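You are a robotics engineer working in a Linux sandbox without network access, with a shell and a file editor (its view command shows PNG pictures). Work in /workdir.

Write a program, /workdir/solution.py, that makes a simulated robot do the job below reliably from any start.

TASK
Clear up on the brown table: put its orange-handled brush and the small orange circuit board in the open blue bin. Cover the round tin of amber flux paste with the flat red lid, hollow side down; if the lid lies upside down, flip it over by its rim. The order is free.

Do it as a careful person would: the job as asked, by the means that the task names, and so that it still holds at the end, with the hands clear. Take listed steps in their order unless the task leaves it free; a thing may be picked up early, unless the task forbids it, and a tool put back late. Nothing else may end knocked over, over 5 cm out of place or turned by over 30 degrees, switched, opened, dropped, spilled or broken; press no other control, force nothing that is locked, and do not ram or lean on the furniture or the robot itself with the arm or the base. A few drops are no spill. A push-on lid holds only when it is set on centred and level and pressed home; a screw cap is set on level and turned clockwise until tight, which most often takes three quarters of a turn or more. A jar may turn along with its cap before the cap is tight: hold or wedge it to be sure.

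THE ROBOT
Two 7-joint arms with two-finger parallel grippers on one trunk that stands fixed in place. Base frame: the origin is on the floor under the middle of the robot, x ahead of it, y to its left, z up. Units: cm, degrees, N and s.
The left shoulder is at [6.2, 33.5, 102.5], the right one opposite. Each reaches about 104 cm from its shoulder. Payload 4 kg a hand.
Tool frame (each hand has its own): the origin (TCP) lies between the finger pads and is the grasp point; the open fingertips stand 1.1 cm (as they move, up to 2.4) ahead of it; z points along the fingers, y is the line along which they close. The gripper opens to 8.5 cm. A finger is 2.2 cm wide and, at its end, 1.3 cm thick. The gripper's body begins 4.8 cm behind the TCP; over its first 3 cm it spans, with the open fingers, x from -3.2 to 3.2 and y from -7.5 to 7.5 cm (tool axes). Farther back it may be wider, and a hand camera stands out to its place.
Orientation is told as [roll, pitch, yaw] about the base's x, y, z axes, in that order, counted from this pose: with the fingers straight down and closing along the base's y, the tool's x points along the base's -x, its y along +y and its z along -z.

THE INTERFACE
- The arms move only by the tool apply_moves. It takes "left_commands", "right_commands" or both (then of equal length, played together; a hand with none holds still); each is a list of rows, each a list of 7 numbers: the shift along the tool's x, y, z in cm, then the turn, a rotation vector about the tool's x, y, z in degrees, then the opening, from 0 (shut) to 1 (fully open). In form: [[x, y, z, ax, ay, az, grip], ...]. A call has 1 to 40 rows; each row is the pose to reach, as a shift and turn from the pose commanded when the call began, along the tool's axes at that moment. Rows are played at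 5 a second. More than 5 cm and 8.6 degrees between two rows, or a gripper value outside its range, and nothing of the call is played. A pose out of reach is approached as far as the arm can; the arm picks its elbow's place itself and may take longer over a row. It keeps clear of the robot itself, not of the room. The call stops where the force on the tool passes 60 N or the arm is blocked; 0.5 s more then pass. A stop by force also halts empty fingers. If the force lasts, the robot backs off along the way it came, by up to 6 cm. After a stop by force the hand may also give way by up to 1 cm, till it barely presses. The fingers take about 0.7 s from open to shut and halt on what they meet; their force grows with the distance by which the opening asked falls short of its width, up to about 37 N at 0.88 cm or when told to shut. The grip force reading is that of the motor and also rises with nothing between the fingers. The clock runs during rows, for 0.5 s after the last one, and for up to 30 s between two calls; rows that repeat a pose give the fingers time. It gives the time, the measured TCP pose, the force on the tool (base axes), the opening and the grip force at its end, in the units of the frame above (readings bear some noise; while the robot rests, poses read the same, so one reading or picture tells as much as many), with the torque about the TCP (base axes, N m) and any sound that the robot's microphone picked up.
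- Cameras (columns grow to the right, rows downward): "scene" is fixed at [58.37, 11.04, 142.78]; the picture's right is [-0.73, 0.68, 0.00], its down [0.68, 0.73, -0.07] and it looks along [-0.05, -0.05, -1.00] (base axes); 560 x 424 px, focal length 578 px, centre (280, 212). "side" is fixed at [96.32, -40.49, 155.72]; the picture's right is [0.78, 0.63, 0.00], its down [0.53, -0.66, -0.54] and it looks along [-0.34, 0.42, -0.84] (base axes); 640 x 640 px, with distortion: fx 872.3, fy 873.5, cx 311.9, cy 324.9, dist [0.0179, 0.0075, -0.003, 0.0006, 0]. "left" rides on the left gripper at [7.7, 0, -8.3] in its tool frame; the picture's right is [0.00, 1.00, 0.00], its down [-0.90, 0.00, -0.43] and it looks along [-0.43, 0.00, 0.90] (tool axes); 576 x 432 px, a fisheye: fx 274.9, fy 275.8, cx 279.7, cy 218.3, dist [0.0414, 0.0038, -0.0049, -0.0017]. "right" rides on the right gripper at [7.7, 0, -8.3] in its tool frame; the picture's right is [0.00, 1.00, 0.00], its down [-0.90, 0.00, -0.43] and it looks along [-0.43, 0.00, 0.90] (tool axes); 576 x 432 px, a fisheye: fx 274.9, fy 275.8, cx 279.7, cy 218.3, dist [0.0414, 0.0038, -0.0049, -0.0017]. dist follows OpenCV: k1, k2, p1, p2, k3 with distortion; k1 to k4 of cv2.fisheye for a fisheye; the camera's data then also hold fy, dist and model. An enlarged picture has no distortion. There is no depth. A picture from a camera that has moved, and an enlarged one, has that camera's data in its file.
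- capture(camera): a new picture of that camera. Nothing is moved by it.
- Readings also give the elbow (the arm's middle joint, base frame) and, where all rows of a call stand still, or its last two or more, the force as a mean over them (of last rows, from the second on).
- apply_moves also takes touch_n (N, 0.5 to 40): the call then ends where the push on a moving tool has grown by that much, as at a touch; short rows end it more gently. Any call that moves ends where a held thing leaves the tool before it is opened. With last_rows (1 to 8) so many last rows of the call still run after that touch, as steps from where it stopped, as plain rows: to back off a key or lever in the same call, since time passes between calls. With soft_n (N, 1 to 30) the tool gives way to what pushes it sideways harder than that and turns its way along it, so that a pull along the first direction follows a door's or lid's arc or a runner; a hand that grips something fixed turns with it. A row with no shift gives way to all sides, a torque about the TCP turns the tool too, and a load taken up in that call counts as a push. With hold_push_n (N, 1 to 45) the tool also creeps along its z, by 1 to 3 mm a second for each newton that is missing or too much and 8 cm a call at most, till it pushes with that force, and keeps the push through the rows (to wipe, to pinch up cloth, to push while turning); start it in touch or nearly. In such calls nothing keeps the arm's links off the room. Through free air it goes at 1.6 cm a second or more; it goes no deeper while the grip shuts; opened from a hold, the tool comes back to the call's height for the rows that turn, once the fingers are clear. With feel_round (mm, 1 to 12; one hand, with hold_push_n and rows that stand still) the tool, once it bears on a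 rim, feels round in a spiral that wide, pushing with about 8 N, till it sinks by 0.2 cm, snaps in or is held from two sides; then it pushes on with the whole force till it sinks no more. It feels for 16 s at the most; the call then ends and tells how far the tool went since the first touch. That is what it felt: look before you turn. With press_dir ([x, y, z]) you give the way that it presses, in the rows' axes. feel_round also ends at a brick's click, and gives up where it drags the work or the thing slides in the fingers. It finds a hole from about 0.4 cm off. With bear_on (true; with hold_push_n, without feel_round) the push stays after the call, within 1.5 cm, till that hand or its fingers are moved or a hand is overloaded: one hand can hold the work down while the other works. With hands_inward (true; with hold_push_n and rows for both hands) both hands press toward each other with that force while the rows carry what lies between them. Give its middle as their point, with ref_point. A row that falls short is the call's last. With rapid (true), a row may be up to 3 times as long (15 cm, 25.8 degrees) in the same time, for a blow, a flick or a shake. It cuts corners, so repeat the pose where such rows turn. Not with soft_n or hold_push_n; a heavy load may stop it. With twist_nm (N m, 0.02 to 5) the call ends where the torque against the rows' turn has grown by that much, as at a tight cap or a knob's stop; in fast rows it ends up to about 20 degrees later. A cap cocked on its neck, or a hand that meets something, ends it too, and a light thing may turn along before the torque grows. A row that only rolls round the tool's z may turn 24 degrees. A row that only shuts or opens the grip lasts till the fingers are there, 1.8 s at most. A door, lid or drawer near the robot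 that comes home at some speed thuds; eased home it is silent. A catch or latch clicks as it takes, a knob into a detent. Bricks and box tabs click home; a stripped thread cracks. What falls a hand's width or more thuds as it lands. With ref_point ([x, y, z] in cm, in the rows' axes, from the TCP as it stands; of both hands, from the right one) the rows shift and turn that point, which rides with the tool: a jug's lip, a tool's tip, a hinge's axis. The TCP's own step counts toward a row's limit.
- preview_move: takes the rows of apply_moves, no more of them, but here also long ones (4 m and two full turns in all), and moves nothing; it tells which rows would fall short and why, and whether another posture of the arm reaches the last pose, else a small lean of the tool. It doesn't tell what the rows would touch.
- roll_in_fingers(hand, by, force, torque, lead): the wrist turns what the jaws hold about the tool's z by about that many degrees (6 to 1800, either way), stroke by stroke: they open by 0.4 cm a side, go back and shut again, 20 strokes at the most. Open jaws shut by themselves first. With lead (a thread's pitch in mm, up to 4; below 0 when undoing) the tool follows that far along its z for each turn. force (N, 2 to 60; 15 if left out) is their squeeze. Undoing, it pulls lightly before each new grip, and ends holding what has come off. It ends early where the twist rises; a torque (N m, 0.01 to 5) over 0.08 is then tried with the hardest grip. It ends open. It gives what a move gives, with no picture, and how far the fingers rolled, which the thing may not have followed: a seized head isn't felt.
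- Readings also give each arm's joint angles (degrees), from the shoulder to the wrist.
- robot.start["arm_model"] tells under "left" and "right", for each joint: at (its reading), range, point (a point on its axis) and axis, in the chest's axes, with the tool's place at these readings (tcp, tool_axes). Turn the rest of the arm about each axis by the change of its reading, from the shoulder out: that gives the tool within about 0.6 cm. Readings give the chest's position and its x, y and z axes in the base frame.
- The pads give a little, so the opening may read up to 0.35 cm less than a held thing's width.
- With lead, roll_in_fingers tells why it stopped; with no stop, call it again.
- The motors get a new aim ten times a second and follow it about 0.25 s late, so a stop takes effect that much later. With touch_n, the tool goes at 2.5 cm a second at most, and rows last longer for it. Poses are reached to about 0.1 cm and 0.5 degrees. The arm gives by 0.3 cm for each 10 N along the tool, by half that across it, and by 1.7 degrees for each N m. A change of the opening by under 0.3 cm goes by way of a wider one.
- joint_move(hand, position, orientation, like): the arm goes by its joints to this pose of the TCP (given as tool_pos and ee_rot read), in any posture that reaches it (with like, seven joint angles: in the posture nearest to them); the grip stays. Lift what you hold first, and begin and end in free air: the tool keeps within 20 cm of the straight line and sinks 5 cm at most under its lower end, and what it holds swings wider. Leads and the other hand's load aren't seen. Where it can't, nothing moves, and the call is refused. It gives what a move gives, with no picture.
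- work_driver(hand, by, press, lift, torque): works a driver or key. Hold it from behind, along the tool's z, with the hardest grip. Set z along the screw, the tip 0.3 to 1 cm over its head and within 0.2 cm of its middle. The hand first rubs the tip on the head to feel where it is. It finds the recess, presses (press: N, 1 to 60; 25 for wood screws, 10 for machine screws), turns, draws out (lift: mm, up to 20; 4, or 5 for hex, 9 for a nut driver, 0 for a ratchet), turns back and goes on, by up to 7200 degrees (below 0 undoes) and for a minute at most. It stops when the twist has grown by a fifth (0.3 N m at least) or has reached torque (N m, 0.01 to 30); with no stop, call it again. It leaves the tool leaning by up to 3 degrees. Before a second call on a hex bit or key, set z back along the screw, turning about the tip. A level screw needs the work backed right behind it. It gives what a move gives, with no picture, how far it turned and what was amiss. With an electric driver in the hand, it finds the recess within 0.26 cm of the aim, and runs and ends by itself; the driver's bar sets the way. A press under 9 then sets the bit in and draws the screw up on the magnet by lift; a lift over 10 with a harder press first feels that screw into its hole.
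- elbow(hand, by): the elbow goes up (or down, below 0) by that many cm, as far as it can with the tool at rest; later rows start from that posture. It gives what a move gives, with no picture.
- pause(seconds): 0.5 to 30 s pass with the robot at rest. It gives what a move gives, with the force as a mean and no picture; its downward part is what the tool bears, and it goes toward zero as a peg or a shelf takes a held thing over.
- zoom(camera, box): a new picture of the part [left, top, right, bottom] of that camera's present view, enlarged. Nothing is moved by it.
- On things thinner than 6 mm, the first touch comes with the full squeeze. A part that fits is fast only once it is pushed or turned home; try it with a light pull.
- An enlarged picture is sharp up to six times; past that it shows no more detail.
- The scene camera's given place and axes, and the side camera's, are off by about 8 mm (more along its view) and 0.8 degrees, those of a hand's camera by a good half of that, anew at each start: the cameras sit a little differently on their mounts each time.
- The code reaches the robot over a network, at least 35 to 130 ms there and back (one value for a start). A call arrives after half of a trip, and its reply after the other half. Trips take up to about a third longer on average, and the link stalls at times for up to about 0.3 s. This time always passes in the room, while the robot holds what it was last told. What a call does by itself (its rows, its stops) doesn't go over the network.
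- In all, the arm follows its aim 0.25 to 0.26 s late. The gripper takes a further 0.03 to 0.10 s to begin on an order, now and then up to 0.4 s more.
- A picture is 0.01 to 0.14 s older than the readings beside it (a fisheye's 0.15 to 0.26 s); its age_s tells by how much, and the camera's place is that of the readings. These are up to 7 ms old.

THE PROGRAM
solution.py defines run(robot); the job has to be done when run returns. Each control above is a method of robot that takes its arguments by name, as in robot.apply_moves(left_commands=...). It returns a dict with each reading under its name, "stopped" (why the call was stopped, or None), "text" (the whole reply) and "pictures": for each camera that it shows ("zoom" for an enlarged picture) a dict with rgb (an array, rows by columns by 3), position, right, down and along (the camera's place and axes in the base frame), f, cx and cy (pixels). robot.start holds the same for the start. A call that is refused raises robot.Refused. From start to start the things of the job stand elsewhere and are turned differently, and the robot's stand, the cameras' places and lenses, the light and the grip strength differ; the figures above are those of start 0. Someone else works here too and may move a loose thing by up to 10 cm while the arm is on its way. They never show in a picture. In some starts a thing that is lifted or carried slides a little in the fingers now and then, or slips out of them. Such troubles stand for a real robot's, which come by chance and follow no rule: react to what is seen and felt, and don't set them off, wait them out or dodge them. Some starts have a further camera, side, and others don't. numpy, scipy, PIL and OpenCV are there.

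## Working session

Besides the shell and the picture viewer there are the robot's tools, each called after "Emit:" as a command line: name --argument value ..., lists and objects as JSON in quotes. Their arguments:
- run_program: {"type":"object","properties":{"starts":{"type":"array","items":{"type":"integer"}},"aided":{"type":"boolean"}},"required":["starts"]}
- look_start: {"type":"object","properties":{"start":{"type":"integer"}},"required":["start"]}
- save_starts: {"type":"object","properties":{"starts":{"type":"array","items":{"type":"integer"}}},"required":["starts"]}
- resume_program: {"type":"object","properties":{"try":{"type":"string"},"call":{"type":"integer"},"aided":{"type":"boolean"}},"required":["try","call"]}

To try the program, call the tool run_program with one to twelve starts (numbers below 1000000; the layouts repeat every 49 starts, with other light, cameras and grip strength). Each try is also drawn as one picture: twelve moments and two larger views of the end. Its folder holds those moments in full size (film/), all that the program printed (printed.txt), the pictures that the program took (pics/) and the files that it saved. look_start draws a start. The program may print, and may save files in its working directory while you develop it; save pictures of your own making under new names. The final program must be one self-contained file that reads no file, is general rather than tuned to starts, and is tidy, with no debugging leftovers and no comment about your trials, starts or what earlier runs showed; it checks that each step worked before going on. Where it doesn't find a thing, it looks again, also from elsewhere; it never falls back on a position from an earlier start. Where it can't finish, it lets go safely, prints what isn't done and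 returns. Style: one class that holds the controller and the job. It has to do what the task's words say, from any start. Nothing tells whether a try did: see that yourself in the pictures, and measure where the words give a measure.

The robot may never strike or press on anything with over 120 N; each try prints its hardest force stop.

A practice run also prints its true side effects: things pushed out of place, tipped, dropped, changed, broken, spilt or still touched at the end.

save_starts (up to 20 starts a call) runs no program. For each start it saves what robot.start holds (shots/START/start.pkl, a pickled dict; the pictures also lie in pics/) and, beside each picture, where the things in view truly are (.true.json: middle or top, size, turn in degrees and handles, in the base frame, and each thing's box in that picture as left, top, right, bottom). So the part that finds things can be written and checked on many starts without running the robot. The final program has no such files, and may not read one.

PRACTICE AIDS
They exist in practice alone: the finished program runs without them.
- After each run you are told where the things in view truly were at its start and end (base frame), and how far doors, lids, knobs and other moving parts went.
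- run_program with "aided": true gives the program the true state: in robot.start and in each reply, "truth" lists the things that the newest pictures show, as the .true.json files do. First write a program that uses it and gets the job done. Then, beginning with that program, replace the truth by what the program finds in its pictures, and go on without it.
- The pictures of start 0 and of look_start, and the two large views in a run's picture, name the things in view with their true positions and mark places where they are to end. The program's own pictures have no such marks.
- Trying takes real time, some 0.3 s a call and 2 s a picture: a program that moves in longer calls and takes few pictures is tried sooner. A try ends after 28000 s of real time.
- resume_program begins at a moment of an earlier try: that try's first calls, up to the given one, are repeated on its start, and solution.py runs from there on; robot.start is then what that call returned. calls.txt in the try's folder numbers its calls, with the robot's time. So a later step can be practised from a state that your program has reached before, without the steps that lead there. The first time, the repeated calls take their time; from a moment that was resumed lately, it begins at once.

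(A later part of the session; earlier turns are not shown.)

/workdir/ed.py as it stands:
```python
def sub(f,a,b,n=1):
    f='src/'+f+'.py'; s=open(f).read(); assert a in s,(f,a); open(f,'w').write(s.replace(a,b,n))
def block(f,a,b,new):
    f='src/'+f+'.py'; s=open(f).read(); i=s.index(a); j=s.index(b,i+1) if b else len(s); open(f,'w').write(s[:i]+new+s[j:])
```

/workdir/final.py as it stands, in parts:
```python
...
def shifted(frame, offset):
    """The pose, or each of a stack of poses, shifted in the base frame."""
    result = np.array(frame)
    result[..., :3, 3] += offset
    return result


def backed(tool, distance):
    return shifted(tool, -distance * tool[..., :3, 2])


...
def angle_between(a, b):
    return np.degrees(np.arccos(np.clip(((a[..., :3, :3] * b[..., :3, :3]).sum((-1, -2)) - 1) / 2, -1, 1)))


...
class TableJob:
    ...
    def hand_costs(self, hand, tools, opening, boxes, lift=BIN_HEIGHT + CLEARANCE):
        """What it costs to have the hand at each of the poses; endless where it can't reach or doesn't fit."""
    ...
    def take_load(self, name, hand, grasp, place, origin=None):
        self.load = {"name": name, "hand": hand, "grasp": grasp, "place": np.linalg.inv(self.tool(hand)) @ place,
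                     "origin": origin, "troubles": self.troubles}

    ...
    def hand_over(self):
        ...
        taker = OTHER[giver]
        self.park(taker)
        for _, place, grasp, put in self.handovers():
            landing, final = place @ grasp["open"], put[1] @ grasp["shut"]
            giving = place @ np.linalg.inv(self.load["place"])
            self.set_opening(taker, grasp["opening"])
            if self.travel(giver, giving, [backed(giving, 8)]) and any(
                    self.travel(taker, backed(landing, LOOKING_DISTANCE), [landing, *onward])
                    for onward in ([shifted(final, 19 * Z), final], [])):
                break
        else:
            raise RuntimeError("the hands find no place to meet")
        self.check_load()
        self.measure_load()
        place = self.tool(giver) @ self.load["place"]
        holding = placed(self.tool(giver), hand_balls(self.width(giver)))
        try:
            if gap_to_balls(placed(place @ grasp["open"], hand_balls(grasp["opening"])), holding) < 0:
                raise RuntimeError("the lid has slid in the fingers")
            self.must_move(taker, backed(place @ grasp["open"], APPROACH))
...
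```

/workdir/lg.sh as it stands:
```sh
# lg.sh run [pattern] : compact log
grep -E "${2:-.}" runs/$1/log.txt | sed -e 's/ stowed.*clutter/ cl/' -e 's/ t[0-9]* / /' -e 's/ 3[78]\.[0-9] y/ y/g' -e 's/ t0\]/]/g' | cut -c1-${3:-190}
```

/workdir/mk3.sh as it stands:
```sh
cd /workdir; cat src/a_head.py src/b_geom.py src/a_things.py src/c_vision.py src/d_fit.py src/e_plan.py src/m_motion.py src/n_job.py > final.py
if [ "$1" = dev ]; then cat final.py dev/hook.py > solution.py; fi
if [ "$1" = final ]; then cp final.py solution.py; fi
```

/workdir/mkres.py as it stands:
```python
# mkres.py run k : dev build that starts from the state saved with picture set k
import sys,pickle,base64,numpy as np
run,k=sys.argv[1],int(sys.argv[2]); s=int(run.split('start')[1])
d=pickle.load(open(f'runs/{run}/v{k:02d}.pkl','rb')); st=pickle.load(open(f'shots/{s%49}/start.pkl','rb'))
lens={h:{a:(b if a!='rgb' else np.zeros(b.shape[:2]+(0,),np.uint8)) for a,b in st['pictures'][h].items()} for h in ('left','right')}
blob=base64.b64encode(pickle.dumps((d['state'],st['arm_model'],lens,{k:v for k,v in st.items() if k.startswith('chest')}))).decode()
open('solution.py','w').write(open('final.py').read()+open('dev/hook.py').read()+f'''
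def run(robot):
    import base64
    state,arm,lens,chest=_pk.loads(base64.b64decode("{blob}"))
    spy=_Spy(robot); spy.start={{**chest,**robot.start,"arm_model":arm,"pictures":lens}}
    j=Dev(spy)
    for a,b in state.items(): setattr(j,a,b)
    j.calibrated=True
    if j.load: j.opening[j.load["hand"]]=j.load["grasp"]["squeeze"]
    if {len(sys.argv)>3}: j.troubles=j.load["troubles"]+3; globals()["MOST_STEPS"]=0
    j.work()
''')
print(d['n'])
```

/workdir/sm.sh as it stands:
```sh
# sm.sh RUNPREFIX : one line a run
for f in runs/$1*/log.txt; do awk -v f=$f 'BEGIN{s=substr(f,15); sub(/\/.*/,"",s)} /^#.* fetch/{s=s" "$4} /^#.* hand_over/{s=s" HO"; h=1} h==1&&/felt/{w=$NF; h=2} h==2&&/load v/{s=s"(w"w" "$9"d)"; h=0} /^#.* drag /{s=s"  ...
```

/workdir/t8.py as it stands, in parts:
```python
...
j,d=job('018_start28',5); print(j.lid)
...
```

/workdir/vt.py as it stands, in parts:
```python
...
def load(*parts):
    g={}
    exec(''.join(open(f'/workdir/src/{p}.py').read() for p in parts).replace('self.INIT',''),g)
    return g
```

Emit:
run_program --starts '[425,426,427,428,429,430,431,432,433,434,435,436]' --aided true

```text
start 425: the program ran to its end; ended at 287 s after 161 calls; force stops 0; side effects: none; picture: runs/055_start425/film.png
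truly, at the start (base frame, cm): flat brush middle [49.1, -2.3, 38.5], turned 16.0 degrees; parts bin middle [68.5, 12.5, 44.2], turned 0.0 degrees; audio board middle [49.4, 15.2, 38.7], turned -133.0 degrees; lid middle [51.4, 12.4, 39.5], turned -91.0 degrees; tin of flux paste middle [69.1, -6.6, 38.8], turned -132.0 degrees; piece of sleeving middle [44.7, -10.4, 38.3]; brass lug middle [49.5, -6.2, 38.1], turned -89.0 degrees
truly, at the end (base frame, cm): flat brush middle [68.4, 12.6, 38.9], turned -75.0 degrees; parts bin middle [68.5, 12.5, 44.2], turned 0.0 degrees; audio board middle [68.3, 15.6, 40.1], turned -135.0 degrees; lid middle [69.3, -6.4, 39.6], turned 168.0 degrees; tin of flux paste middle [69.1, -6.6, 38.8], turned -131.0 degrees; piece of sleeving middle [44.7, -10.4, 38.3]; brass lug middle [49.5, -6.2, 38.1], turned -89.0 degrees; fan rotor middle [56.3, -43.0, 39.4], turned to -0.0 degrees (shut 0.0, open 360.0)
truly, parts that move: fan rotor turns from 0 (shut) to 360 (open) degrees: -0 at the start, -0 to -0 on the way, -0 at the end; fan head turns from 0 (shut) to 25 (open) degrees: -0 at the start, -0 to -0 on the way, -0 at the end
Trying again: the brush has left the fingers
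The job is done.

start 426: the program ran to its end; ended at 272 s after 146 calls; force stops 0; side effects: none; picture: runs/055_start426/film.png
truly, at the start (base frame, cm): flat brush middle [49.1, -2.3, 38.5], turned 16.0 degrees; parts bin middle [66.8, 18.2, 44.2], turned 92.0 degrees; audio board middle [55.1, -7.5, 38.7], turned -89.0 degrees; lid middle [59.2, 12.3, 51.0], turned -90.0 degrees; tin of flux paste middle [64.4, 2.2, 38.8], turned -57.0 degrees; piece of sleeving middle [44.7, -10.4, 38.3]; brass lug middle [49.5, -6.2, 38.1], turned -89.0 degrees; fan rotor middle [56.3, -43.0, 39.4], turned to -0.0 degrees (shut 0.0, open 360.0)
truly, at the end (base frame, cm): flat brush middle [66.8, 19.2, 38.9], turned 16.0 degrees; parts bin middle [66.8, 18.2, 44.2], turned 92.0 degrees; audio board middle [70.0, 18.0, 40.1], turned -58.0 degrees; lid middle [64.7, 2.4, 39.8], turned -35.0 degrees; tin of flux paste middle [64.4, 2.2, 38.8], turned -57.0 degrees; piece of sleeving middle [44.7, -10.4, 38.3]; brass lug middle [49.3, -6.2, 38.1], turned -89.0 degrees; fan rotor middle [56.3, -43.0, 39.4], turned to -0.0 degrees (shut 0.0, open 360.0); screw middle [42.2, -2.3, 38.3], turned -170.0 degrees
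truly, parts that move: fan rotor turns from 0 (shut) to 360 (open) degrees: -0 at the start, -0 to -0 on the way, -0 at the end; small pliers handle turns from 0 (shut) to 30 (open) degrees: 0 at the start, 0 to 0 on the way, 0 at the end; fan head turns from 0 (shut) to 25 (open) degrees: -0 at the start, -0 to -0 on the way, -0 at the end
The job is done.

start 427: the program ran to its end; ended at 314 s after 165 calls; force stops 0; side effects: none; picture: runs/055_start427/film.png
truly, at the start (base frame, cm): flat brush middle [54.1, -2.3, 38.5], turned 16.0 degrees; parts bin middle [73.5, 12.5, 44.2], turned 0.0 degrees; audio board middle [58.3, 9.6, 38.7], turned 178.0 degrees; lid middle [56.2, 12.8, 39.4], turned -92.0 degrees; tin of flux paste middle [71.0, -7.0, 38.8], turned 68.0 degrees; piece of sleeving middle [49.7, -10.4, 38.3]; brass lug middle [54.5, -6.2, 38.1], turned -89.0 degrees
truly, at the end (base frame, cm): flat brush middle [73.3, 12.6, 38.9], turned -60.0 degrees; parts bin middle [73.5, 12.5, 44.2], turned 0.0 degrees; audio board middle [73.1, 9.6, 40.2], turned -133.0 degrees; lid middle [71.3, -6.8, 39.8], turned 169.0 degrees; tin of flux paste middle [71.0, -7.0, 38.8], turned 68.0 degrees; piece of sleeving middle [49.7, -10.4, 38.3]; brass lug middle [54.5, -6.2, 38.1], turned -89.0 degrees; screw middle [47.2, -2.3, 38.3], turned -170.0 degrees
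truly, parts that move: fan rotor turns from 0 (shut) to 360 (open) degrees: -0 at the start, -0 to -0 on the way, -0 at the end; fan head turns from 0 (shut) to 25 (open) degrees: -0 at the start, -0 to -0 on the way, -0 at the end
The job is done.

start 428: the program ran to its end; ended at 265 s after 148 calls; force stops 0; side effects: none; picture: runs/055_start428/film.png
truly, at the start (base frame, cm): flat brush middle [49.1, -2.3, 38.5], turned 16.0 degrees; parts bin middle [67.2, 18.5, 44.2], turned 87.0 degrees; audio board middle [57.6, -12.8, 38.7], turned 5.0 degrees; lid middle [58.3, 7.3, 46.0], turned -83.0 degrees; tin of flux paste middle [67.9, -1.4, 38.8], turned 113.0 degrees; piece of sleeving middle [44.7, -10.4, 38.3]; brass lug middle [49.5, -6.2, 38.1], turned -89.0 degrees; fan rotor middle [56.3, -43.0, 39.4], turned to -0.0 degrees (shut 0.0, open 360.0); screw middle [42.2, -2.3, 38.3], turned -170.0 degrees
truly, at the end (base frame, cm): flat brush middle [67.1, 18.5, 38.9], turned -4.0 degrees; parts bin middle [67.2, 18.6, 44.2], turned 87.0 degrees; audio board middle [70.3, 18.5, 40.2], turned 57.0 degrees; lid middle [68.2, -1.4, 39.8], turned 71.0 degrees; tin of flux paste middle [67.9, -1.4, 38.8], turned 113.0 degrees; piece of sleeving middle [44.7, -10.4, 38.3]; brass lug middle [49.5, -6.2, 38.1], turned -89.0 degrees; fan rotor middle [56.3, -43.0, 39.4], turned to -0.0 degrees (shut 0.0, open 360.0); screw middle [42.2, -2.3, 38.3], turned -170.0 degrees
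truly, parts that move: fan rotor turns from 0 (shut) to 360 (open) degrees: -0 at the start, -0 to -0 on the way, -0 at the end; fan head turns from 0 (shut) to 25 (open) degrees: -0 at the start, -0 to -0 on the way, -0 at the end
The job is done.

start 429: the program ran to its end; ended at 399 s after 294 calls; force stops 0; side effects: none; picture: runs/055_start429/film.png
truly, at the start (base frame, cm): flat brush middle [49.1, -2.3, 38.5], turned 16.0 degrees; parts bin middle [58.0, 16.8, 44.2], turned 69.0 degrees; audio board middle [54.8, -13.2, 38.7], turned -104.0 degrees; lid middle [59.3, 12.5, 46.7], turned -82.0 degrees; tin of flux paste middle [73.6, -9.5, 38.8], turned -75.0 degrees; piece of sleeving middle [44.7, -10.4, 38.3]; brass lug middle [49.5, -6.2, 38.1], turned -89.0 degrees; fan rotor middle [56.3, -43.0, 39.4], turned to -0.0 degrees (shut 0.0, open 360.0); screw middle [42.2, -2.3, 38.3], turned -170.0 degrees
truly, at the end (base frame, cm): flat brush middle [58.1, 16.4, 38.9], turned -21.0 degrees; parts bin middle [58.0, 16.6, 44.2], turned 69.0 degrees; audio board middle [56.6, 17.0, 40.1], turned -80.0 degrees; lid middle [73.7, -9.8, 39.6], turned -103.0 degrees; tin of flux paste middle [73.6, -9.5, 38.8], turned -75.0 degrees; piece of sleeving middle [44.7, -10.4, 38.3]; brass lug middle [49.5, -6.2, 38.1], turned -89.0 degrees; fan rotor middle [56.3, -43.0, 39.4], turned to -0.0 degrees (shut 0.0, open 360.0); screw middle [42.2, -2.3, 38.3], turned -170.0 degrees
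truly, parts that move: fan rotor turns from 0 (shut) to 360 (open) degrees: -0 at the start, -0 to -0 on the way, -0 at the end; fan head turns from 0 (shut) to 25 (open) degrees: -0 at the start, -0 to -0 on the way, -0 at the end; small pliers handle turns from 0 (shut) to 30 (open) degrees: 0 at the start, 0 to 0 on the way, 0 at the end
Trying again: the lid has left the fingers
Trying again: the lid has left the fingers
Trying again: the hands find no place to meet
Trying again: the left hand did not arrive (None)
The job is done.

start 430: the program ran to its end; ended at 249 s after 140 calls; force stops 0; side effects: none; picture: runs/055_start430/film.png
truly, at the start (base frame, cm): flat brush middle [54.1, -2.3, 38.5], turned 16.0 degrees; parts bin middle [58.5, 14.1, 44.2], turned -76.0 degrees; audio board middle [60.1, -7.5, 38.7], turned -89.0 degrees; lid middle [64.6, 12.7, 46.4], turned -90.0 degrees; tin of flux paste middle [77.8, 8.2, 38.8], turned 80.0 degrees; piece of sleeving middle [49.7, -10.4, 38.3]; brass lug middle [54.5, -6.2, 38.1], turned -89.0 degrees
truly, at the end (base frame, cm): flat brush middle [58.3, 13.9, 38.9], turned 13.0 degrees; parts bin middle [58.5, 14.1, 44.2], turned -76.0 degrees; audio board middle [55.4, 13.2, 40.1], turned -45.0 degrees; lid middle [77.1, 7.5, 39.8], turned -109.0 degrees; tin of flux paste middle [77.8, 8.2, 38.8], turned 80.0 degrees; piece of sleeving middle [49.7, -10.4, 38.3]; brass lug middle [54.1, -6.3, 38.1], turned -89.0 degrees; screw middle [47.2, -2.3, 38.3], turned -170.0 degrees
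truly, parts that move: fan rotor turns from 0 (shut) to 360 (open) degrees: -0 at the start, -0 to -0 on the way, -0 at the end; fan head turns from 0 (shut) to 25 (open) degrees: -0 at the start, -0 to -0 on the way, -0 at the end
The job is done.

start 431: the program ran to its end; ended at 380 s after 215 calls; force stops 0; side effects: none; picture: runs/055_start431/film.png
truly, at the start (base frame, cm): flat brush middle [49.1, -2.3, 38.5], turned 16.0 degrees; parts bin middle [53.0, 14.8, 44.2], turned -68.0 degrees; audio board middle [70.1, -4.2, 38.7], turned 79.0 degrees; lid middle [59.3, 12.5, 51.3], turned -90.0 degrees; tin of flux paste middle [68.4, -13.1, 38.8], turned 1.0 degrees; piece of sleeving middle [44.7, -10.4, 38.3]; brass lug middle [49.5, -6.2, 38.1], turned -89.0 degrees; fan rotor middle [56.3, -43.0, 39.4], turned to -0.0 degrees (shut 0.0, open 360.0); screw middle [42.2, -2.4, 38.3], turned -170.0 degrees
truly, at the end (base frame, cm): flat brush middle [52.8, 14.7, 38.9], turned 22.0 degrees; parts bin middle [53.0, 14.8, 44.2], turned -68.0 degrees; audio board middle [49.0, 12.6, 40.1], turned 21.0 degrees; lid middle [67.7, -14.0, 39.8], turned 0.0 degrees; tin of flux paste middle [68.4, -13.0, 38.8], turned 1.0 degrees; piece of sleeving middle [44.7, -10.4, 38.3]; brass lug middle [49.5, -6.2, 38.1], turned -89.0 degrees; fan rotor middle [56.3, -43.0, 39.4], turned to -0.0 degrees (shut 0.0, open 360.0)
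truly, parts that move: fan rotor turns from 0 (shut) to 360 (open) degrees: -0 at the start, -0 to -0 on the way, -0 at the end; fan head turns from 0 (shut) to 25 (open) degrees: -0 at the start, -0 to -0 on the way, -0 at the end
Trying again: the lid has left the fingers
Trying again: the fingers shut on 0.01 cm, not on 1.28 cm
The job is done.

start 432: the program ran to its end; ended at 268 s after 147 calls; force stops 0; side effects: none; picture: runs/055_start432/film.png
truly, at the start (base frame, cm): flat brush middle [49.1, -2.3, 38.5], turned 16.0 degrees; parts bin middle [55.7, 17.3, 44.2], turned 76.0 degrees; audio board middle [55.1, -7.5, 38.7], turned -89.0 degrees; lid middle [58.0, 14.0, 46.2], turned -104.0 degrees; tin of flux paste middle [72.1, -7.9, 38.8], turned 52.0 degrees; piece of sleeving middle [44.7, -10.4, 38.3]; brass lug middle [49.5, -6.2, 38.1], turned -89.0 degrees
truly, at the end (base frame, cm): flat brush middle [55.0, 18.3, 38.9], turned 0.0 degrees; parts bin middle [55.7, 17.2, 44.2], turned 76.0 degrees; audio board middle [54.0, 17.2, 40.2], turned -58.0 degrees; lid middle [71.6, -7.6, 39.6], turned 149.0 degrees; tin of flux paste middle [72.1, -7.9, 38.8], turned 52.0 degrees; piece of sleeving middle [44.7, -10.4, 38.3]; brass lug middle [49.1, -6.2, 38.1], turned -89.0 degrees; fan rotor middle [56.3, -43.0, 39.4], turned to -0.0 degrees (shut 0.0, open 360.0); screw middle [42.2, -2.3, 38.3], turned -170.0 degrees
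truly, parts that move: fan rotor turns from 0 (shut) to 360 (open) degrees: -0 at the start, -0 to -0 on the way, -0 at the end; fan head turns from 0 (shut) to 25 (open) degrees: -0 at the start, -0 to -0 on the way, -0 at the end; small pliers handle turns from 0 (shut) to 30 (open) degrees: 0 at the start, 0 to 0 on the way, 0 at the end
The job is done.

start 433: the program ran to its end; ended at 376 s after 193 calls; force stops 0; side effects: none; picture: runs/055_start433/film.png
truly, at the start (base frame, cm): flat brush middle [54.1, 2.7, 38.5], turned 16.0 degrees; parts bin middle [56.4, 21.7, 44.2], turned -180.0 degrees; audio board middle [60.1, -2.5, 38.7], turned -89.0 degrees; lid middle [72.8, 15.1, 38.8], turned -86.0 degrees; tin of flux paste middle [75.3, -4.9, 38.8], turned 153.0 degrees; fan rotor middle [61.3, -38.0, 39.4], turned to -0.0 degrees (shut 0.0, open 360.0); piece of sleeving middle [49.7, -5.4, 38.3]; screw middle [47.2, 2.7, 38.3], turned -170.0 degrees; brass lug middle [54.5, -1.2, 38.1], turned -89.0 degrees
truly, at the end (base frame, cm): flat brush middle [55.7, 21.0, 38.9], turned 75.0 degrees; parts bin middle [56.2, 21.9, 44.2], turned 180.0 degrees; audio board middle [58.0, 19.1, 39.9], turned -32.0 degrees; lid middle [75.8, -4.7, 39.8], turned 132.0 degrees; tin of flux paste middle [75.3, -4.9, 38.8], turned 153.0 degrees; piece of sleeving middle [49.7, -5.4, 38.3]; fan rotor middle [61.3, -38.0, 39.4], turned to -0.0 degrees (shut 0.0, open 360.0); brass lug middle [54.2, -1.2, 38.1], turned -90.0 degrees
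truly, parts that move: fan rotor turns from 0 (shut) to 360 (open) degrees: -0 at the start, -0 to -0 on the way, -0 at the end; fan head turns from 0 (shut) to 25 (open) degrees: -0 at the start, -0 to -0 on the way, -0 at the end
Trying again: the board has left the fingers
Trying again: the lid has left the fingers
The job is done.

start 434: the program ran to its end; ended at 288 s after 147 calls; force stops 0; side effects: none; picture: runs/055_start434/film.png
truly, at the start (base frame, cm): flat brush middle [49.1, -2.3, 38.5], turned 16.0 degrees; parts bin middle [63.4, 16.5, 44.2], turned 98.0 degrees; audio board middle [55.1, -7.5, 38.7], turned -89.0 degrees; lid middle [60.5, 13.2, 46.3], turned -82.0 degrees; tin of flux paste middle [71.8, -3.1, 38.8], turned -94.0 degrees; piece of sleeving middle [44.7, -10.4, 38.3]; brass lug middle [49.5, -6.2, 38.1], turned -89.0 degrees
truly, at the end (base frame, cm): flat brush middle [63.1, 17.2, 38.9], turned 23.0 degrees; parts bin middle [63.4, 16.4, 44.2], turned 98.0 degrees; audio board middle [64.9, 15.6, 40.0], turned -171.0 degrees; lid middle [71.4, -3.4, 39.6], turned -179.0 degrees; tin of flux paste middle [71.8, -3.1, 38.8], turned -94.0 degrees; piece of sleeving middle [44.7, -10.4, 38.3]; brass lug middle [49.4, -6.2, 38.1], turned -89.0 degrees; fan rotor middle [56.3, -43.0, 39.4], turned to -0.0 degrees (shut 0.0, open 360.0); screw middle [42.2, -2.4, 38.3], turned -170.0 degrees
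truly, parts that move: fan rotor turns from 0 (shut) to 360 (open) degrees: -0 at the start, -0 to -0 on the way, -0 at the end; fan head turns from 0 (shut) to 25 (open) degrees: -0 at the start, -0 to -0 on the way, -0 at the end
The job is done.

start 435: the program ran to its end; ended at 266 s after 143 calls; force stops 0; side effects: none; picture: runs/055_start435/film.png
truly, at the start (base frame, cm): flat brush middle [49.1, -2.3, 38.5], turned 16.0 degrees; parts bin middle [48.5, 14.3, 44.2], turned -71.0 degrees; audio board middle [65.5, -2.7, 38.7], turned -84.0 degrees; lid middle [59.9, 12.1, 50.9], turned -93.0 degrees; tin of flux paste middle [69.7, 12.9, 38.8], turned 143.0 degrees; piece of sleeving middle [44.7, -10.4, 38.3]; brass lug middle [49.5, -6.2, 38.1], turned -89.0 degrees; screw middle [42.2, -2.4, 38.3], turned -170.0 degrees; fan rotor middle [56.3, -43.0, 39.4], turned to -0.0 degrees (shut 0.0, open 360.0)
truly, at the end (base frame, cm): flat brush middle [48.4, 14.2, 38.9], turned 19.0 degrees; parts bin middle [48.5, 14.3, 44.2], turned -71.0 degrees; audio board middle [45.5, 12.8, 40.1], turned -101.0 degrees; lid middle [69.9, 12.9, 39.8], turned -120.0 degrees; tin of flux paste middle [69.7, 12.9, 38.8], turned 143.0 degrees; piece of sleeving middle [44.7, -10.4, 38.3]; brass lug middle [49.5, -6.2, 38.1], turned -89.0 degrees; fan rotor middle [56.3, -43.0, 39.4], turned to -0.0 degrees (shut 0.0, open 360.0)
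truly, parts that move: fan rotor turns from 0 (shut) to 360 (open) degrees: -0 at the start, -0 to -0 on the way, -0 at the end; small pliers handle turns from 0 (shut) to 30 (open) degrees: 0 at the start, 0 to 0 on the way, 0 at the end; fan head turns from 0 (shut) to 25 (open) degrees: -0 at the start, -0 to -0 on the way, -0 at the end
Trying again: the board has left the fingers
The job is done.

start 436: the program ran to its end; ended at 304 s after 167 calls; force stops 0; side effects: none; picture: runs/055_start436/film.png
truly, at the start (base frame, cm): flat brush middle [54.1, -2.3, 38.5], turned 16.0 degrees; parts bin middle [73.5, 12.5, 44.2], turned 0.0 degrees; audio board middle [59.5, -12.8, 38.7], turned 95.0 degrees; lid middle [56.1, 12.5, 38.8], turned -90.0 degrees; tin of flux paste middle [74.5, -10.4, 38.8], turned 167.0 degrees; piece of sleeving middle [49.7, -10.4, 38.3]; brass lug middle [54.5, -6.2, 38.1], turned -89.0 degrees; fan rotor middle [61.3, -43.0, 39.4], turned to -0.0 degrees (shut 0.0, open 360.0)
truly, at the end (base frame, cm): flat brush middle [73.3, 12.6, 38.9], turned -60.0 degrees; parts bin middle [73.5, 12.5, 44.2], turned 0.0 degrees; audio board middle [73.1, 13.9, 40.1], turned 44.0 degrees; lid middle [74.8, -9.9, 39.8], turned 139.0 degrees; tin of flux paste middle [74.5, -10.4, 38.8], turned 167.0 degrees; piece of sleeving middle [49.7, -10.4, 38.3]; brass lug middle [54.5, -6.2, 38.1], turned -89.0 degrees; screw middle [47.2, -2.4, 38.3], turned -170.0 degrees
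truly, parts that move: fan rotor turns from 0 (shut) to 360 (open) degrees: -0 at the start, -0 to -0 on the way, -0 at the end; fan head turns from 0 (shut) to 25 (open) degrees: -0 at the start, -0 to -0 on the way, -0 at the end
The job is done.
```

```bash
cd /workdir && sh sm.sh 055; for s in 430 431 432 433; do echo == $s; sh lg.sh 055_start$s '.' 170 | grep -A6 -B2 'lower lid' | grep -E 'lower|survey|glance|load' | tail -5; done; sh lg.sh 055_start429 'Trying|short |no travel|hand_over|fetch|lower' 260 | cut -c1-260 | head -30
```

```text
425 brush ! lid HO(w1.42 1.8d) L board
426 lid L brush board
427 brush lid HO(w1.39 1.3d) L board
428 lid L brush board
429 lid ! lid ! lid HO ! HO !(w1.36 0.8d) L brush board
430 lid L brush board
431 lid L ! brush lid ! lid L board
432 lid L brush board
433 brush board ! lid ! lid HO(w1.36 0.6d) L
434 lid L brush board
435 lid L brush board !
436 brush board lid HO(w1.37 2.9d) L
== 430
#47 load v7 True moved 0.06 cm 1.0 deg [77.1 7.6 54.8 y73] (e0.02,0.08,-0.03 t1) w 0.89 
#50 glance v8 bi bo br ti 
#50 lower lid [77.2 7.6 39.8 y72] tool [71.6 2.3 42.9 y-65 t167] 
#65 survey v10 bi lid[77.1 7.4 39.9 y71 t1](e-0.04,-0.08,0.09 t0) bo br cl 101 
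#71 glance v11 bi li bo br 
== 431
#156 load v22 True moved 0.09 cm 0.2 deg [67.7 -13.8 54.8 y0] (e-0.01,0.02,-0.02 t1) w 1.37 
#159 glance v23 bi bo ti 
#159 lower lid [67.6 -13.9 39.9 y0] tool [59.2 -13.8 42.4 y-91 t165] 
#174 survey v25 bi lid[67.6 -13.9 39.9 y-0 t3](e-0.10,0.08,0.12 t0) bo cl 94 
#182 glance v26 bi li bo 
== 432
#48 load v7 True moved 0.08 cm 0.9 deg [72.1 -7.9 55.0 y-30 t1] (e-0.04,0.08,0.11 t1) w 1.22 
#51 glance v8 bi bo br ti 
#51 lower lid [72.2 -7.9 39.9 y-30] tool [65.1 -3.5 42.5 y-121 t169] 
#66 survey v10 bi lid[71.4 -7.6 39.7 y148 t2](e-0.20,0.04,0.12 t2) bo br cl 97 
#74 glance v11 bi li bo br 
== 433
#171 load v21 True moved 0.26 cm 4.1 deg [75.5 -5.0 55.1 y-48 t4] (e0.02,0.04,0.10 t5) w 1.32 
#174 glance v22 bi ti 
#174 lower lid [75.5 -4.8 39.8 y-48] tool [69.0 -5.0 42.4 y132 t163] 
#190 survey v24 bi lid[75.7 -4.6 40.1 y132 t2](e-0.10,0.10,0.28 t0) cl 96 
#21 fetch lid ['14.4 l T', '15.2 l T', '15.4 l T'] 
#32   feel False short [-0.05  0.06  0.04] 
#36   short 11.0 cm 0.2 deg [  3.6  86.7  -9.2  46.9 -24.8  64.9  15.1] [] 
Trying again: the lid has left the fingers ['begin_next', 'fetch', 'fetch', 'lift_out', 'must_move', 'must_move', 'move', 'play', 'play', 'lose_load']
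#48 fetch lid ['13.4 l T', '59.3 l T', '61.6 l T'] 
#57   feel True short [-0.06  0.42  0.18] 
#61   short 3.5 cm 0.5 deg [-37.7  93.5 -51.7  89.1   3.   25.7 105.7] [] 
Trying again: the lid has left the fingers ['begin_next', 'fetch', 'fetch', 'lift_out', 'must_move', 'must_move', 'move', 'play', 'play', 'lose_load']
#70 fetch lid ['4.2 l H', '4.3 l H', '4.7 l H'] 
#79   feel True short [-0.17  0.24  0.39] 
#89 hand_over 
#100   no travel left [45.8 7.0 57.4 y56 t116] [11.5, 6.3] ['joint_move it found no way there; nothing moved'] 
#106   no travel left [45.8 7.0 57.4 y56 t116] [11.5, 6.3] ['joint_move it found no way there; nothing moved', 'left hand would fall short: row 2, 3, 4 (row 2: joint 6, 7 at its end (1 is at the shoulder); short by 14.3 cm and 10.0 degrees; another posture of 
#112   no travel left [47.3 1.6 57.4 y36 t116] [7.5, 3.3] ['joint_move it found no way there; nothing moved', 'left hand would fall short: row 2, 3, 4 (row 2: joint 6, 7 at its end (1 is at the shoulder); short by 13.9 cm and 25.0 degrees; another posture of t
#118   no travel left [39.8 7.0 61.4 y56 t116] [6.6, 4.0] ['joint_move it found no way there; nothing moved', 'left hand would fall short: row 2, 3, 4 (row 2: joint 6, 7 at its end (1 is at the shoulder); short by 13.9 cm and 12.0 degrees; another posture of t
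#124   no travel left [45.8 7.0 61.4 y56 t116] [10.4, 5.0] ['joint_move it found no way there; nothing moved', 'left hand would fall short: row 2, 3, 4 (row 2: joint 6, 7 at its end (1 is at the shoulder); short by 11.4 cm and 11.0 degrees; another posture of 
#130   no travel left [45.8 3.0 57.4 y56 t116] [13.8, 8.6] ['joint_move it found no way there; nothing moved', 'left hand would fall short: row 2, 3, 4 (row 2: joint 6, 7 at its end (1 is at the shoulder); short by 13.7 cm and 10.0 degrees; another posture of 
Trying again: the hands find no place to meet ['deliver', 'hand_over', 'hand_over']
#136 hand_over 
#142   no travel left [45.4 6.4 57.5 y60 t117] [11.7, 8.1] ['joint_move it found no way there; nothing moved', 'left hand would fall short: row 2, 3, 4 (row 2: joint 6, 7 at its end (1 is at the shoulder); short by 14.2 cm and 9.0 degrees; another posture of t
#148   no travel left [40.7 1.2 57.5 y40 t117] [9.1, 4.2] ['joint_move it found no way there; nothing moved', 'left hand would fall short: row 2, 3, 4 (row 2: joint 6, 7 at its end (1 is at the shoulder); short by 17.0 cm and 25.0 degrees; another posture of t
#154   no travel left [45.4 6.4 57.5 y60 t117] [11.7, 8.1] ['joint_move it found no way there; nothing moved', 'left hand would fall short: row 2, 3, 4 (row 2: joint 6, 7 at its end (1 is at the shoulder); short by 14.2 cm and 9.0 degrees; another posture of t
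#160   no travel left [45.4 2.4 57.5 y60 t117] [11.8, 8.3] ['joint_move it found no way there; nothing moved', 'left hand would fall short: row 2, 4 (row 2: joint 6, 7 at its end (1 is at the shoulder); short by 13.8 cm and 9.0 degrees; another posture of the 
#173   feel True short [ 0.13 -0.39  0.19] 
#178   short 2.7 cm 0.5 deg [  27.2   96.    52.8  106.5   66.7 -117.2  175.3] ['left hand out of reach, approached as far as the arm can: row 3 (row 3: joint 6, 7 at its end (1 is at the shoulder); short by 2.7 cm and 0.0 degrees)'] 
Trying again: the left hand did not arrive (None) ['deliver', 'hand_over', 'hand_over', 'must_move', 'must_move']
#200 lower lid [73.8 -9.7 39.7 y-102] tool [68.6 -10.5 42.5 y78 t166] 
#203   feel True short [-0.09 -0.02  0.46] 
#215 fetch brush ['3.4 l T', '4.8 l T', '5.0 l T'] 
#226   feel True short [-0.08  0.04  1.25] 
```

```bash
cd /workdir && sed -n '/def handovers/,/# -----/p' src/n_job.py; grep -n "def postures" -B2 -A32 src/b_geom.py; grep -n "def angle_between" -A5 src/b_geom.py; sh lg.sh 055_start429 'load v|hand_over' 120 | head
```

```text
    def handovers(self):
        """Ways to pass the lid, held on its hollow side, to the other hand: (cost, its pose in the air, grasp)."""
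        giver, in_hand = self.load["hand"], self.load["place"]
        taker = OTHER[giver]
        spots = combined((48, 54), (-4, 0, 4), self.table[2] + np.array([21, 25]), (-20, 0, 20),
                         SIDE[giver] * np.array([78, 90, 102]), range(0, 360, 20))
        places = many_poses(spots[:, :3], "ZXZ", spots[:, 3:])
        giving, boxes = places @ np.linalg.inv(in_hand), self.obstacles()
        costs = ((spots[:, 2] - self.table[2]) / 5 + angle_between(giving, self.aim[giver]) / 60
                 + sum(self.hand_costs(giver, backed(giving, back), 2, boxes, lift=0) for back in (0, 8))
                 + 6 * shortfall(reach_room(self.arm[taker], places @ pose(axes=FINGERS_DOWN)), 4, -8)
                 + shortfall(lowest(placed(giving, self.body(giver))) - self.table[2] - BIN_HEIGHT, 2, 1))
        kept = np.argsort(costs)[:min(150, np.isfinite(costs).sum())]
        places, costs = places[kept], costs[kept]
        holding, destinations = placed(np.linalg.inv(in_hand), hand_balls(2)), self.destinations("lid")
        plans = []
        for grasp in self.grasps["lid"]:
            apart = distance_between(grasp["shut"], np.linalg.inv(in_hand))
            if grasp["top"] and grasp["cost"] < 8 and len(kept) and apart < 11:
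                gap = gap_to_balls(placed(grasp["open"], hand_balls(grasp["opening"])), holding)
                taking = places @ grasp["open"]
                totals = (costs + grasp["cost"] + 4 * shortfall(gap, 1.2, 0.3) + apart / 2
                          + sum(self.hand_costs(taker, backed(taking, back), grasp["opening"], boxes, lift=0)
                                for back in (0, LOOKING_DISTANCE))
                          + self.doubt(len(kept)))
                best = totals.argmin()
                puts = np.isfinite(totals[best]) and self.puts(
                    taker, "lid", grasp, np.linalg.inv(grasp["shut"]), destinations, taking[best])
                plans += [(totals[best] + puts[0][0], places[best], grasp, puts[0])] if puts else []
        return sorted(plans, key=lambda plan: plan[0])[:6]

    # ------------------------------------------------------------ taking and putting
147-
148-
149:def postures(arm, tools, now):
150-    """Postures at the first tool pose from which the others can be followed, the most comfortable first."""
151-    low, high = arm["range"].T
152-    first, good = solve_joints(arm, np.vstack([POSTURE_SEEDS, now]), tools[0])
153-    first = joints = first[good]
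154-    cost = np.abs(first - now).sum(1) / 60
155-    for i, tool in enumerate(tools):
156-        if i and len(first):
157-            earlier = joints
158-            joints, good = solve_joints(arm, earlier, tool, rounds=10)
159-            cost = cost + np.where(good & (np.abs(joints - earlier).max(1) < 100), 0, np.inf)
160-        if not len(first):
161-            return []
162-        room = np.minimum(joints - low, high - joints) + 35 * (np.arange(7) == 3)
163-        elbow = arm_frames(arm, joints)[2][:, 3]
164-        cost = cost + np.where(room.min(1) > 4, 0, np.inf) + (
165-            (np.maximum(0, 45 - room) ** 2).sum(1) / 80 + np.maximum(0, 20 - np.abs(joints[:, 5])) / 4
166-            - elbow[:, 2] / 5 + np.maximum(0, 25 - elbow[:, 0]) + np.maximum(0, 22 - np.abs(elbow[:, 1])) / 2
167-        ) / len(tools)
168-    chosen = []
169-    for i in np.argsort(cost):
170-        if np.isfinite(cost[i]) and all(np.abs(first[i] - q).max() > 30 for q in chosen):
171-            chosen.append(first[i])
172-    return chosen[:4]
173-
174-
175-def reach_room(arm, tools):
176-    """Roughly how many cm each tool pose lies inside the arm's reach (below 0: outside)."""
177-    along = tools[..., :3, 2]
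178-    wrist = tools[..., :3, 3] - WRIST_BEHIND_TCP * along
179-    span = wrist - arm["shoulder"]
180-    length = np.linalg.norm(span, axis=-1)
181-    bent = np.clip(length, 30, UPPER_ARM + FOREARM)
61:def angle_between(a, b):
62-    return np.degrees(np.arccos(np.clip(((a[..., :3, :3] * b[..., :3, :3]).sum((-1, -2)) - 1) / 2, -1, 1)))
63-
64-
65-def distance_between(a, b):
66-    return np.linalg.norm(a[:3, 3] - b[:3, 3])
#86 load v11 True moved 0.34 cm 2.3 deg [63.6 14.4 57.3 y-48 t154] (e0.10,-0.07,-0.19 t152) w 0.35 
#89 hand_over 
Trying again: the hands find no place to meet ['deliver', 'hand_over', 'hand_over']
#133 load v13 True moved 0.34 cm 3.5 deg [56.6 5.2 73.2 y-176 t89] (e0.22,-0.01,-0.18 t91) w 0.35 
#136 hand_over 
#170 load v15 True moved 0.19 cm 0.9 deg [53.9 4.1 59.0 y-180 t90] (e0.04,0.08,-0.13 t92) w 0.35 
Trying again: the left hand did not arrive (None) ['deliver', 'hand_over', 'hand_over', 'must_move', 'must_move']
#183 load v16 True moved 0.27 cm 0.8 deg [53.8 3.9 58.9 y-180 t91] (e-0.03,-0.21,-0.05 t89) w 1.36 
#189 load v17 True moved 0.23 cm 7.2 deg [73.4 -9.8 54.7 y-125 t7] (e-0.12,-0.08,-0.06 t7) w 1.26 
#197 load v19 True moved 0.09 cm 1.1 deg [73.8 -9.7 54.8 y-102 t1] (e-0.01,-0.10,-0.00 t1) w 1.26 
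```

```bash
cd /workdir && python3 - <<'E'
from ed import *
sub('n_job','''                 + sum(self.hand_costs(giver, backed(giving, back), 2, boxes, lift=0) for back in (0, 8))
''','''                 + sum(self.hand_costs(giver, backed(giving, back), 2, boxes, lift=0) for back in (0, 8))
                 + sum(3 * (angle_between(giving, tool) < 28) for tool in self.load["dead_ends"])
''')
sub('n_job','''"origin": origin, "troubles": self.troubles}''','''"origin": origin, "troubles": self.troubles, "dead_ends": []}''')
sub('n_job','''                    for onward in ([shifted(final, 19 * Z), final], [])):
                break
''','''                    for onward in ([shifted(final, 19 * Z), final], [])):
                break
            self.load["dead_ends"].append(giving)
''')
s=open('mkres.py').read()
s=s.replace('''    if j.load: j.opening''','''    if j.load: j.load.setdefault("dead_ends",[])\n    if j.load: j.opening''')
open('mkres.py','w').write(s)
E
sh mk3.sh x; python3 mkres.py 055_start429 11; sed -n 84,90p runs/055_start429/calls.txt
```

```text
86
84 136.9 s pause
85 136.9 s zoom
86 137.1 s zoom
87 138.6 s pause
88 138.7 s zoom
89 138.8 s zoom
90 143.8 s apply_moves
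```

Emit:
resume_program --try "055_start429" --call 84 --aided true

```text
start 429: the program ran to its end; ended at 424 s after 165 calls; force stops 0; side effects: none; picture: runs/056_start429/film.png
truly, at the start (base frame, cm): flat brush middle [49.1, -2.3, 38.5], turned 16.0 degrees; parts bin middle [58.0, 16.8, 44.2], turned 69.0 degrees; audio board middle [54.8, -13.2, 38.7], turned -104.0 degrees; lid middle [59.3, 12.5, 46.7], turned -82.0 degrees; tin of flux paste middle [73.6, -9.5, 38.8], turned -75.0 degrees; piece of sleeving middle [44.7, -10.4, 38.3]; brass lug middle [49.5, -6.2, 38.1], turned -89.0 degrees; fan rotor middle [56.3, -43.0, 39.4], turned to -0.0 degrees (shut 0.0, open 360.0); screw middle [42.2, -2.3, 38.3], turned -170.0 degrees
truly, at the end (base frame, cm): flat brush middle [56.2, 15.4, 38.9], turned -4.0 degrees; parts bin middle [58.0, 16.6, 44.2], turned 69.0 degrees; audio board middle [55.1, 17.5, 40.0], turned -65.0 degrees; lid middle [73.5, -9.6, 39.6], turned -144.0 degrees; tin of flux paste middle [73.6, -9.5, 38.8], turned -75.0 degrees; piece of sleeving middle [44.7, -10.4, 38.3]; brass lug middle [49.5, -6.2, 38.1], turned -89.0 degrees; fan rotor middle [56.3, -43.0, 39.4], turned to -0.0 degrees (shut 0.0, open 360.0)
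truly, parts that move: fan rotor turns from 0 (shut) to 360 (open) degrees: -0 at the start, -0 to -0 on the way, -0 at the end; fan head turns from 0 (shut) to 25 (open) degrees: -0 at the start, -0 to -0 on the way, -0 at the end; small pliers handle turns from 0 (shut) to 30 (open) degrees: 0 at the start, 0 to 0 on the way, 0 at the end
Trying again: the lid has left the fingers
Trying again: the lid has left the fingers
Trying again: the brush has left the fingers
The job is done.
```

```bash
cd /workdir && sh lg.sh 056_start429 'Trying|short |no travel|hand_over|fetch|lower|load v|snd|survey' 190 | head -40
```

```text
#3 load v1 False moved 0.00 cm 0.0 deg [63.5 13.8 64.5 y-47 t153] (e4.07,2.24,17.51 t61) w 0.00 
#6 hand_over 
Trying again: the lid has left the fingers ['deliver', 'hand_over', 'hand_over', 'check_load', 'lose_load']
#23 survey v4 bi lid[59.5 11.4 47.0 y-81 t61](e0.08,-0.17,-0.02 t61) bo br ti cl 108 
#23 fetch lid ['14.3 l T', '59.6 l T', '61.3 l T'] 
#34   feel True short [-0.01  0.48  0.21] 
#38   short 3.2 cm 0.2 deg [ -3.9  77.3   5.2  88.5  98.4 -63.  -18.8] [] 
Trying again: the lid has left the fingers ['begin_next', 'fetch', 'fetch', 'lift_out', 'must_move', 'must_move', 'move', 'play', 'play', 'lose_load']
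#49 survey v7 bi lid[61.1 11.3 46.4 y121 t57](e0.10,-0.15,-0.09 t57) bo br ti cl 105 
#49 fetch lid ['13.0 l T', '13.3 l T', '57.3 l T'] 
#58   feel True short [0.03 0.53 0.24] 
#65 load v9 True moved 0.09 cm 1.5 deg [61.5 12.4 60.9 y121 t57] (e0.12,-0.02,-0.12 t57) w 1.34 
#73 load v11 True moved 0.16 cm 2.2 deg [73.4 -9.6 54.6 y37 t2] (e0.01,-0.03,-0.06 t2) w 1.34 
#76 lower lid [73.5 -9.7 39.7 y36] tool [67.1 -8.1 42.2 y-144 t160] 
#79   feel True short [-0.09 -0.    0.5 ] 
#91 survey v14 bi lid[73.4 -9.8 39.5 y-144 t4](e-0.11,-0.25,-0.12 t2) bo br cl 101 
#91 fetch brush ['4.5 l T', '4.9 l T', '5.1 l T'] 
#103   feel True short [-0.3  -0.12  1.18] 
Trying again: the brush has left the fingers ['deliver', 'travel', 'travel', 'move', 'play', 'play', 'lose_load']
#121 survey v18 bi li bo cl 103 
#121 fetch board ['11.3 r T', '12.7 r T', '13.6 l T'] 
#136   feel True short [-0.14  0.12  1.08] 
#145 lower board [55.2 17.5 39.2 y-156 t10] tool [57.3 18.4 41.8 y24 t158] 
#148   feel True short [-0.03 -0.03  0.29] 
#163 survey v23 bi li cl 102 
```

```bash
cd /workdir && sh mk3.sh dev
```

```text
(no output)
```

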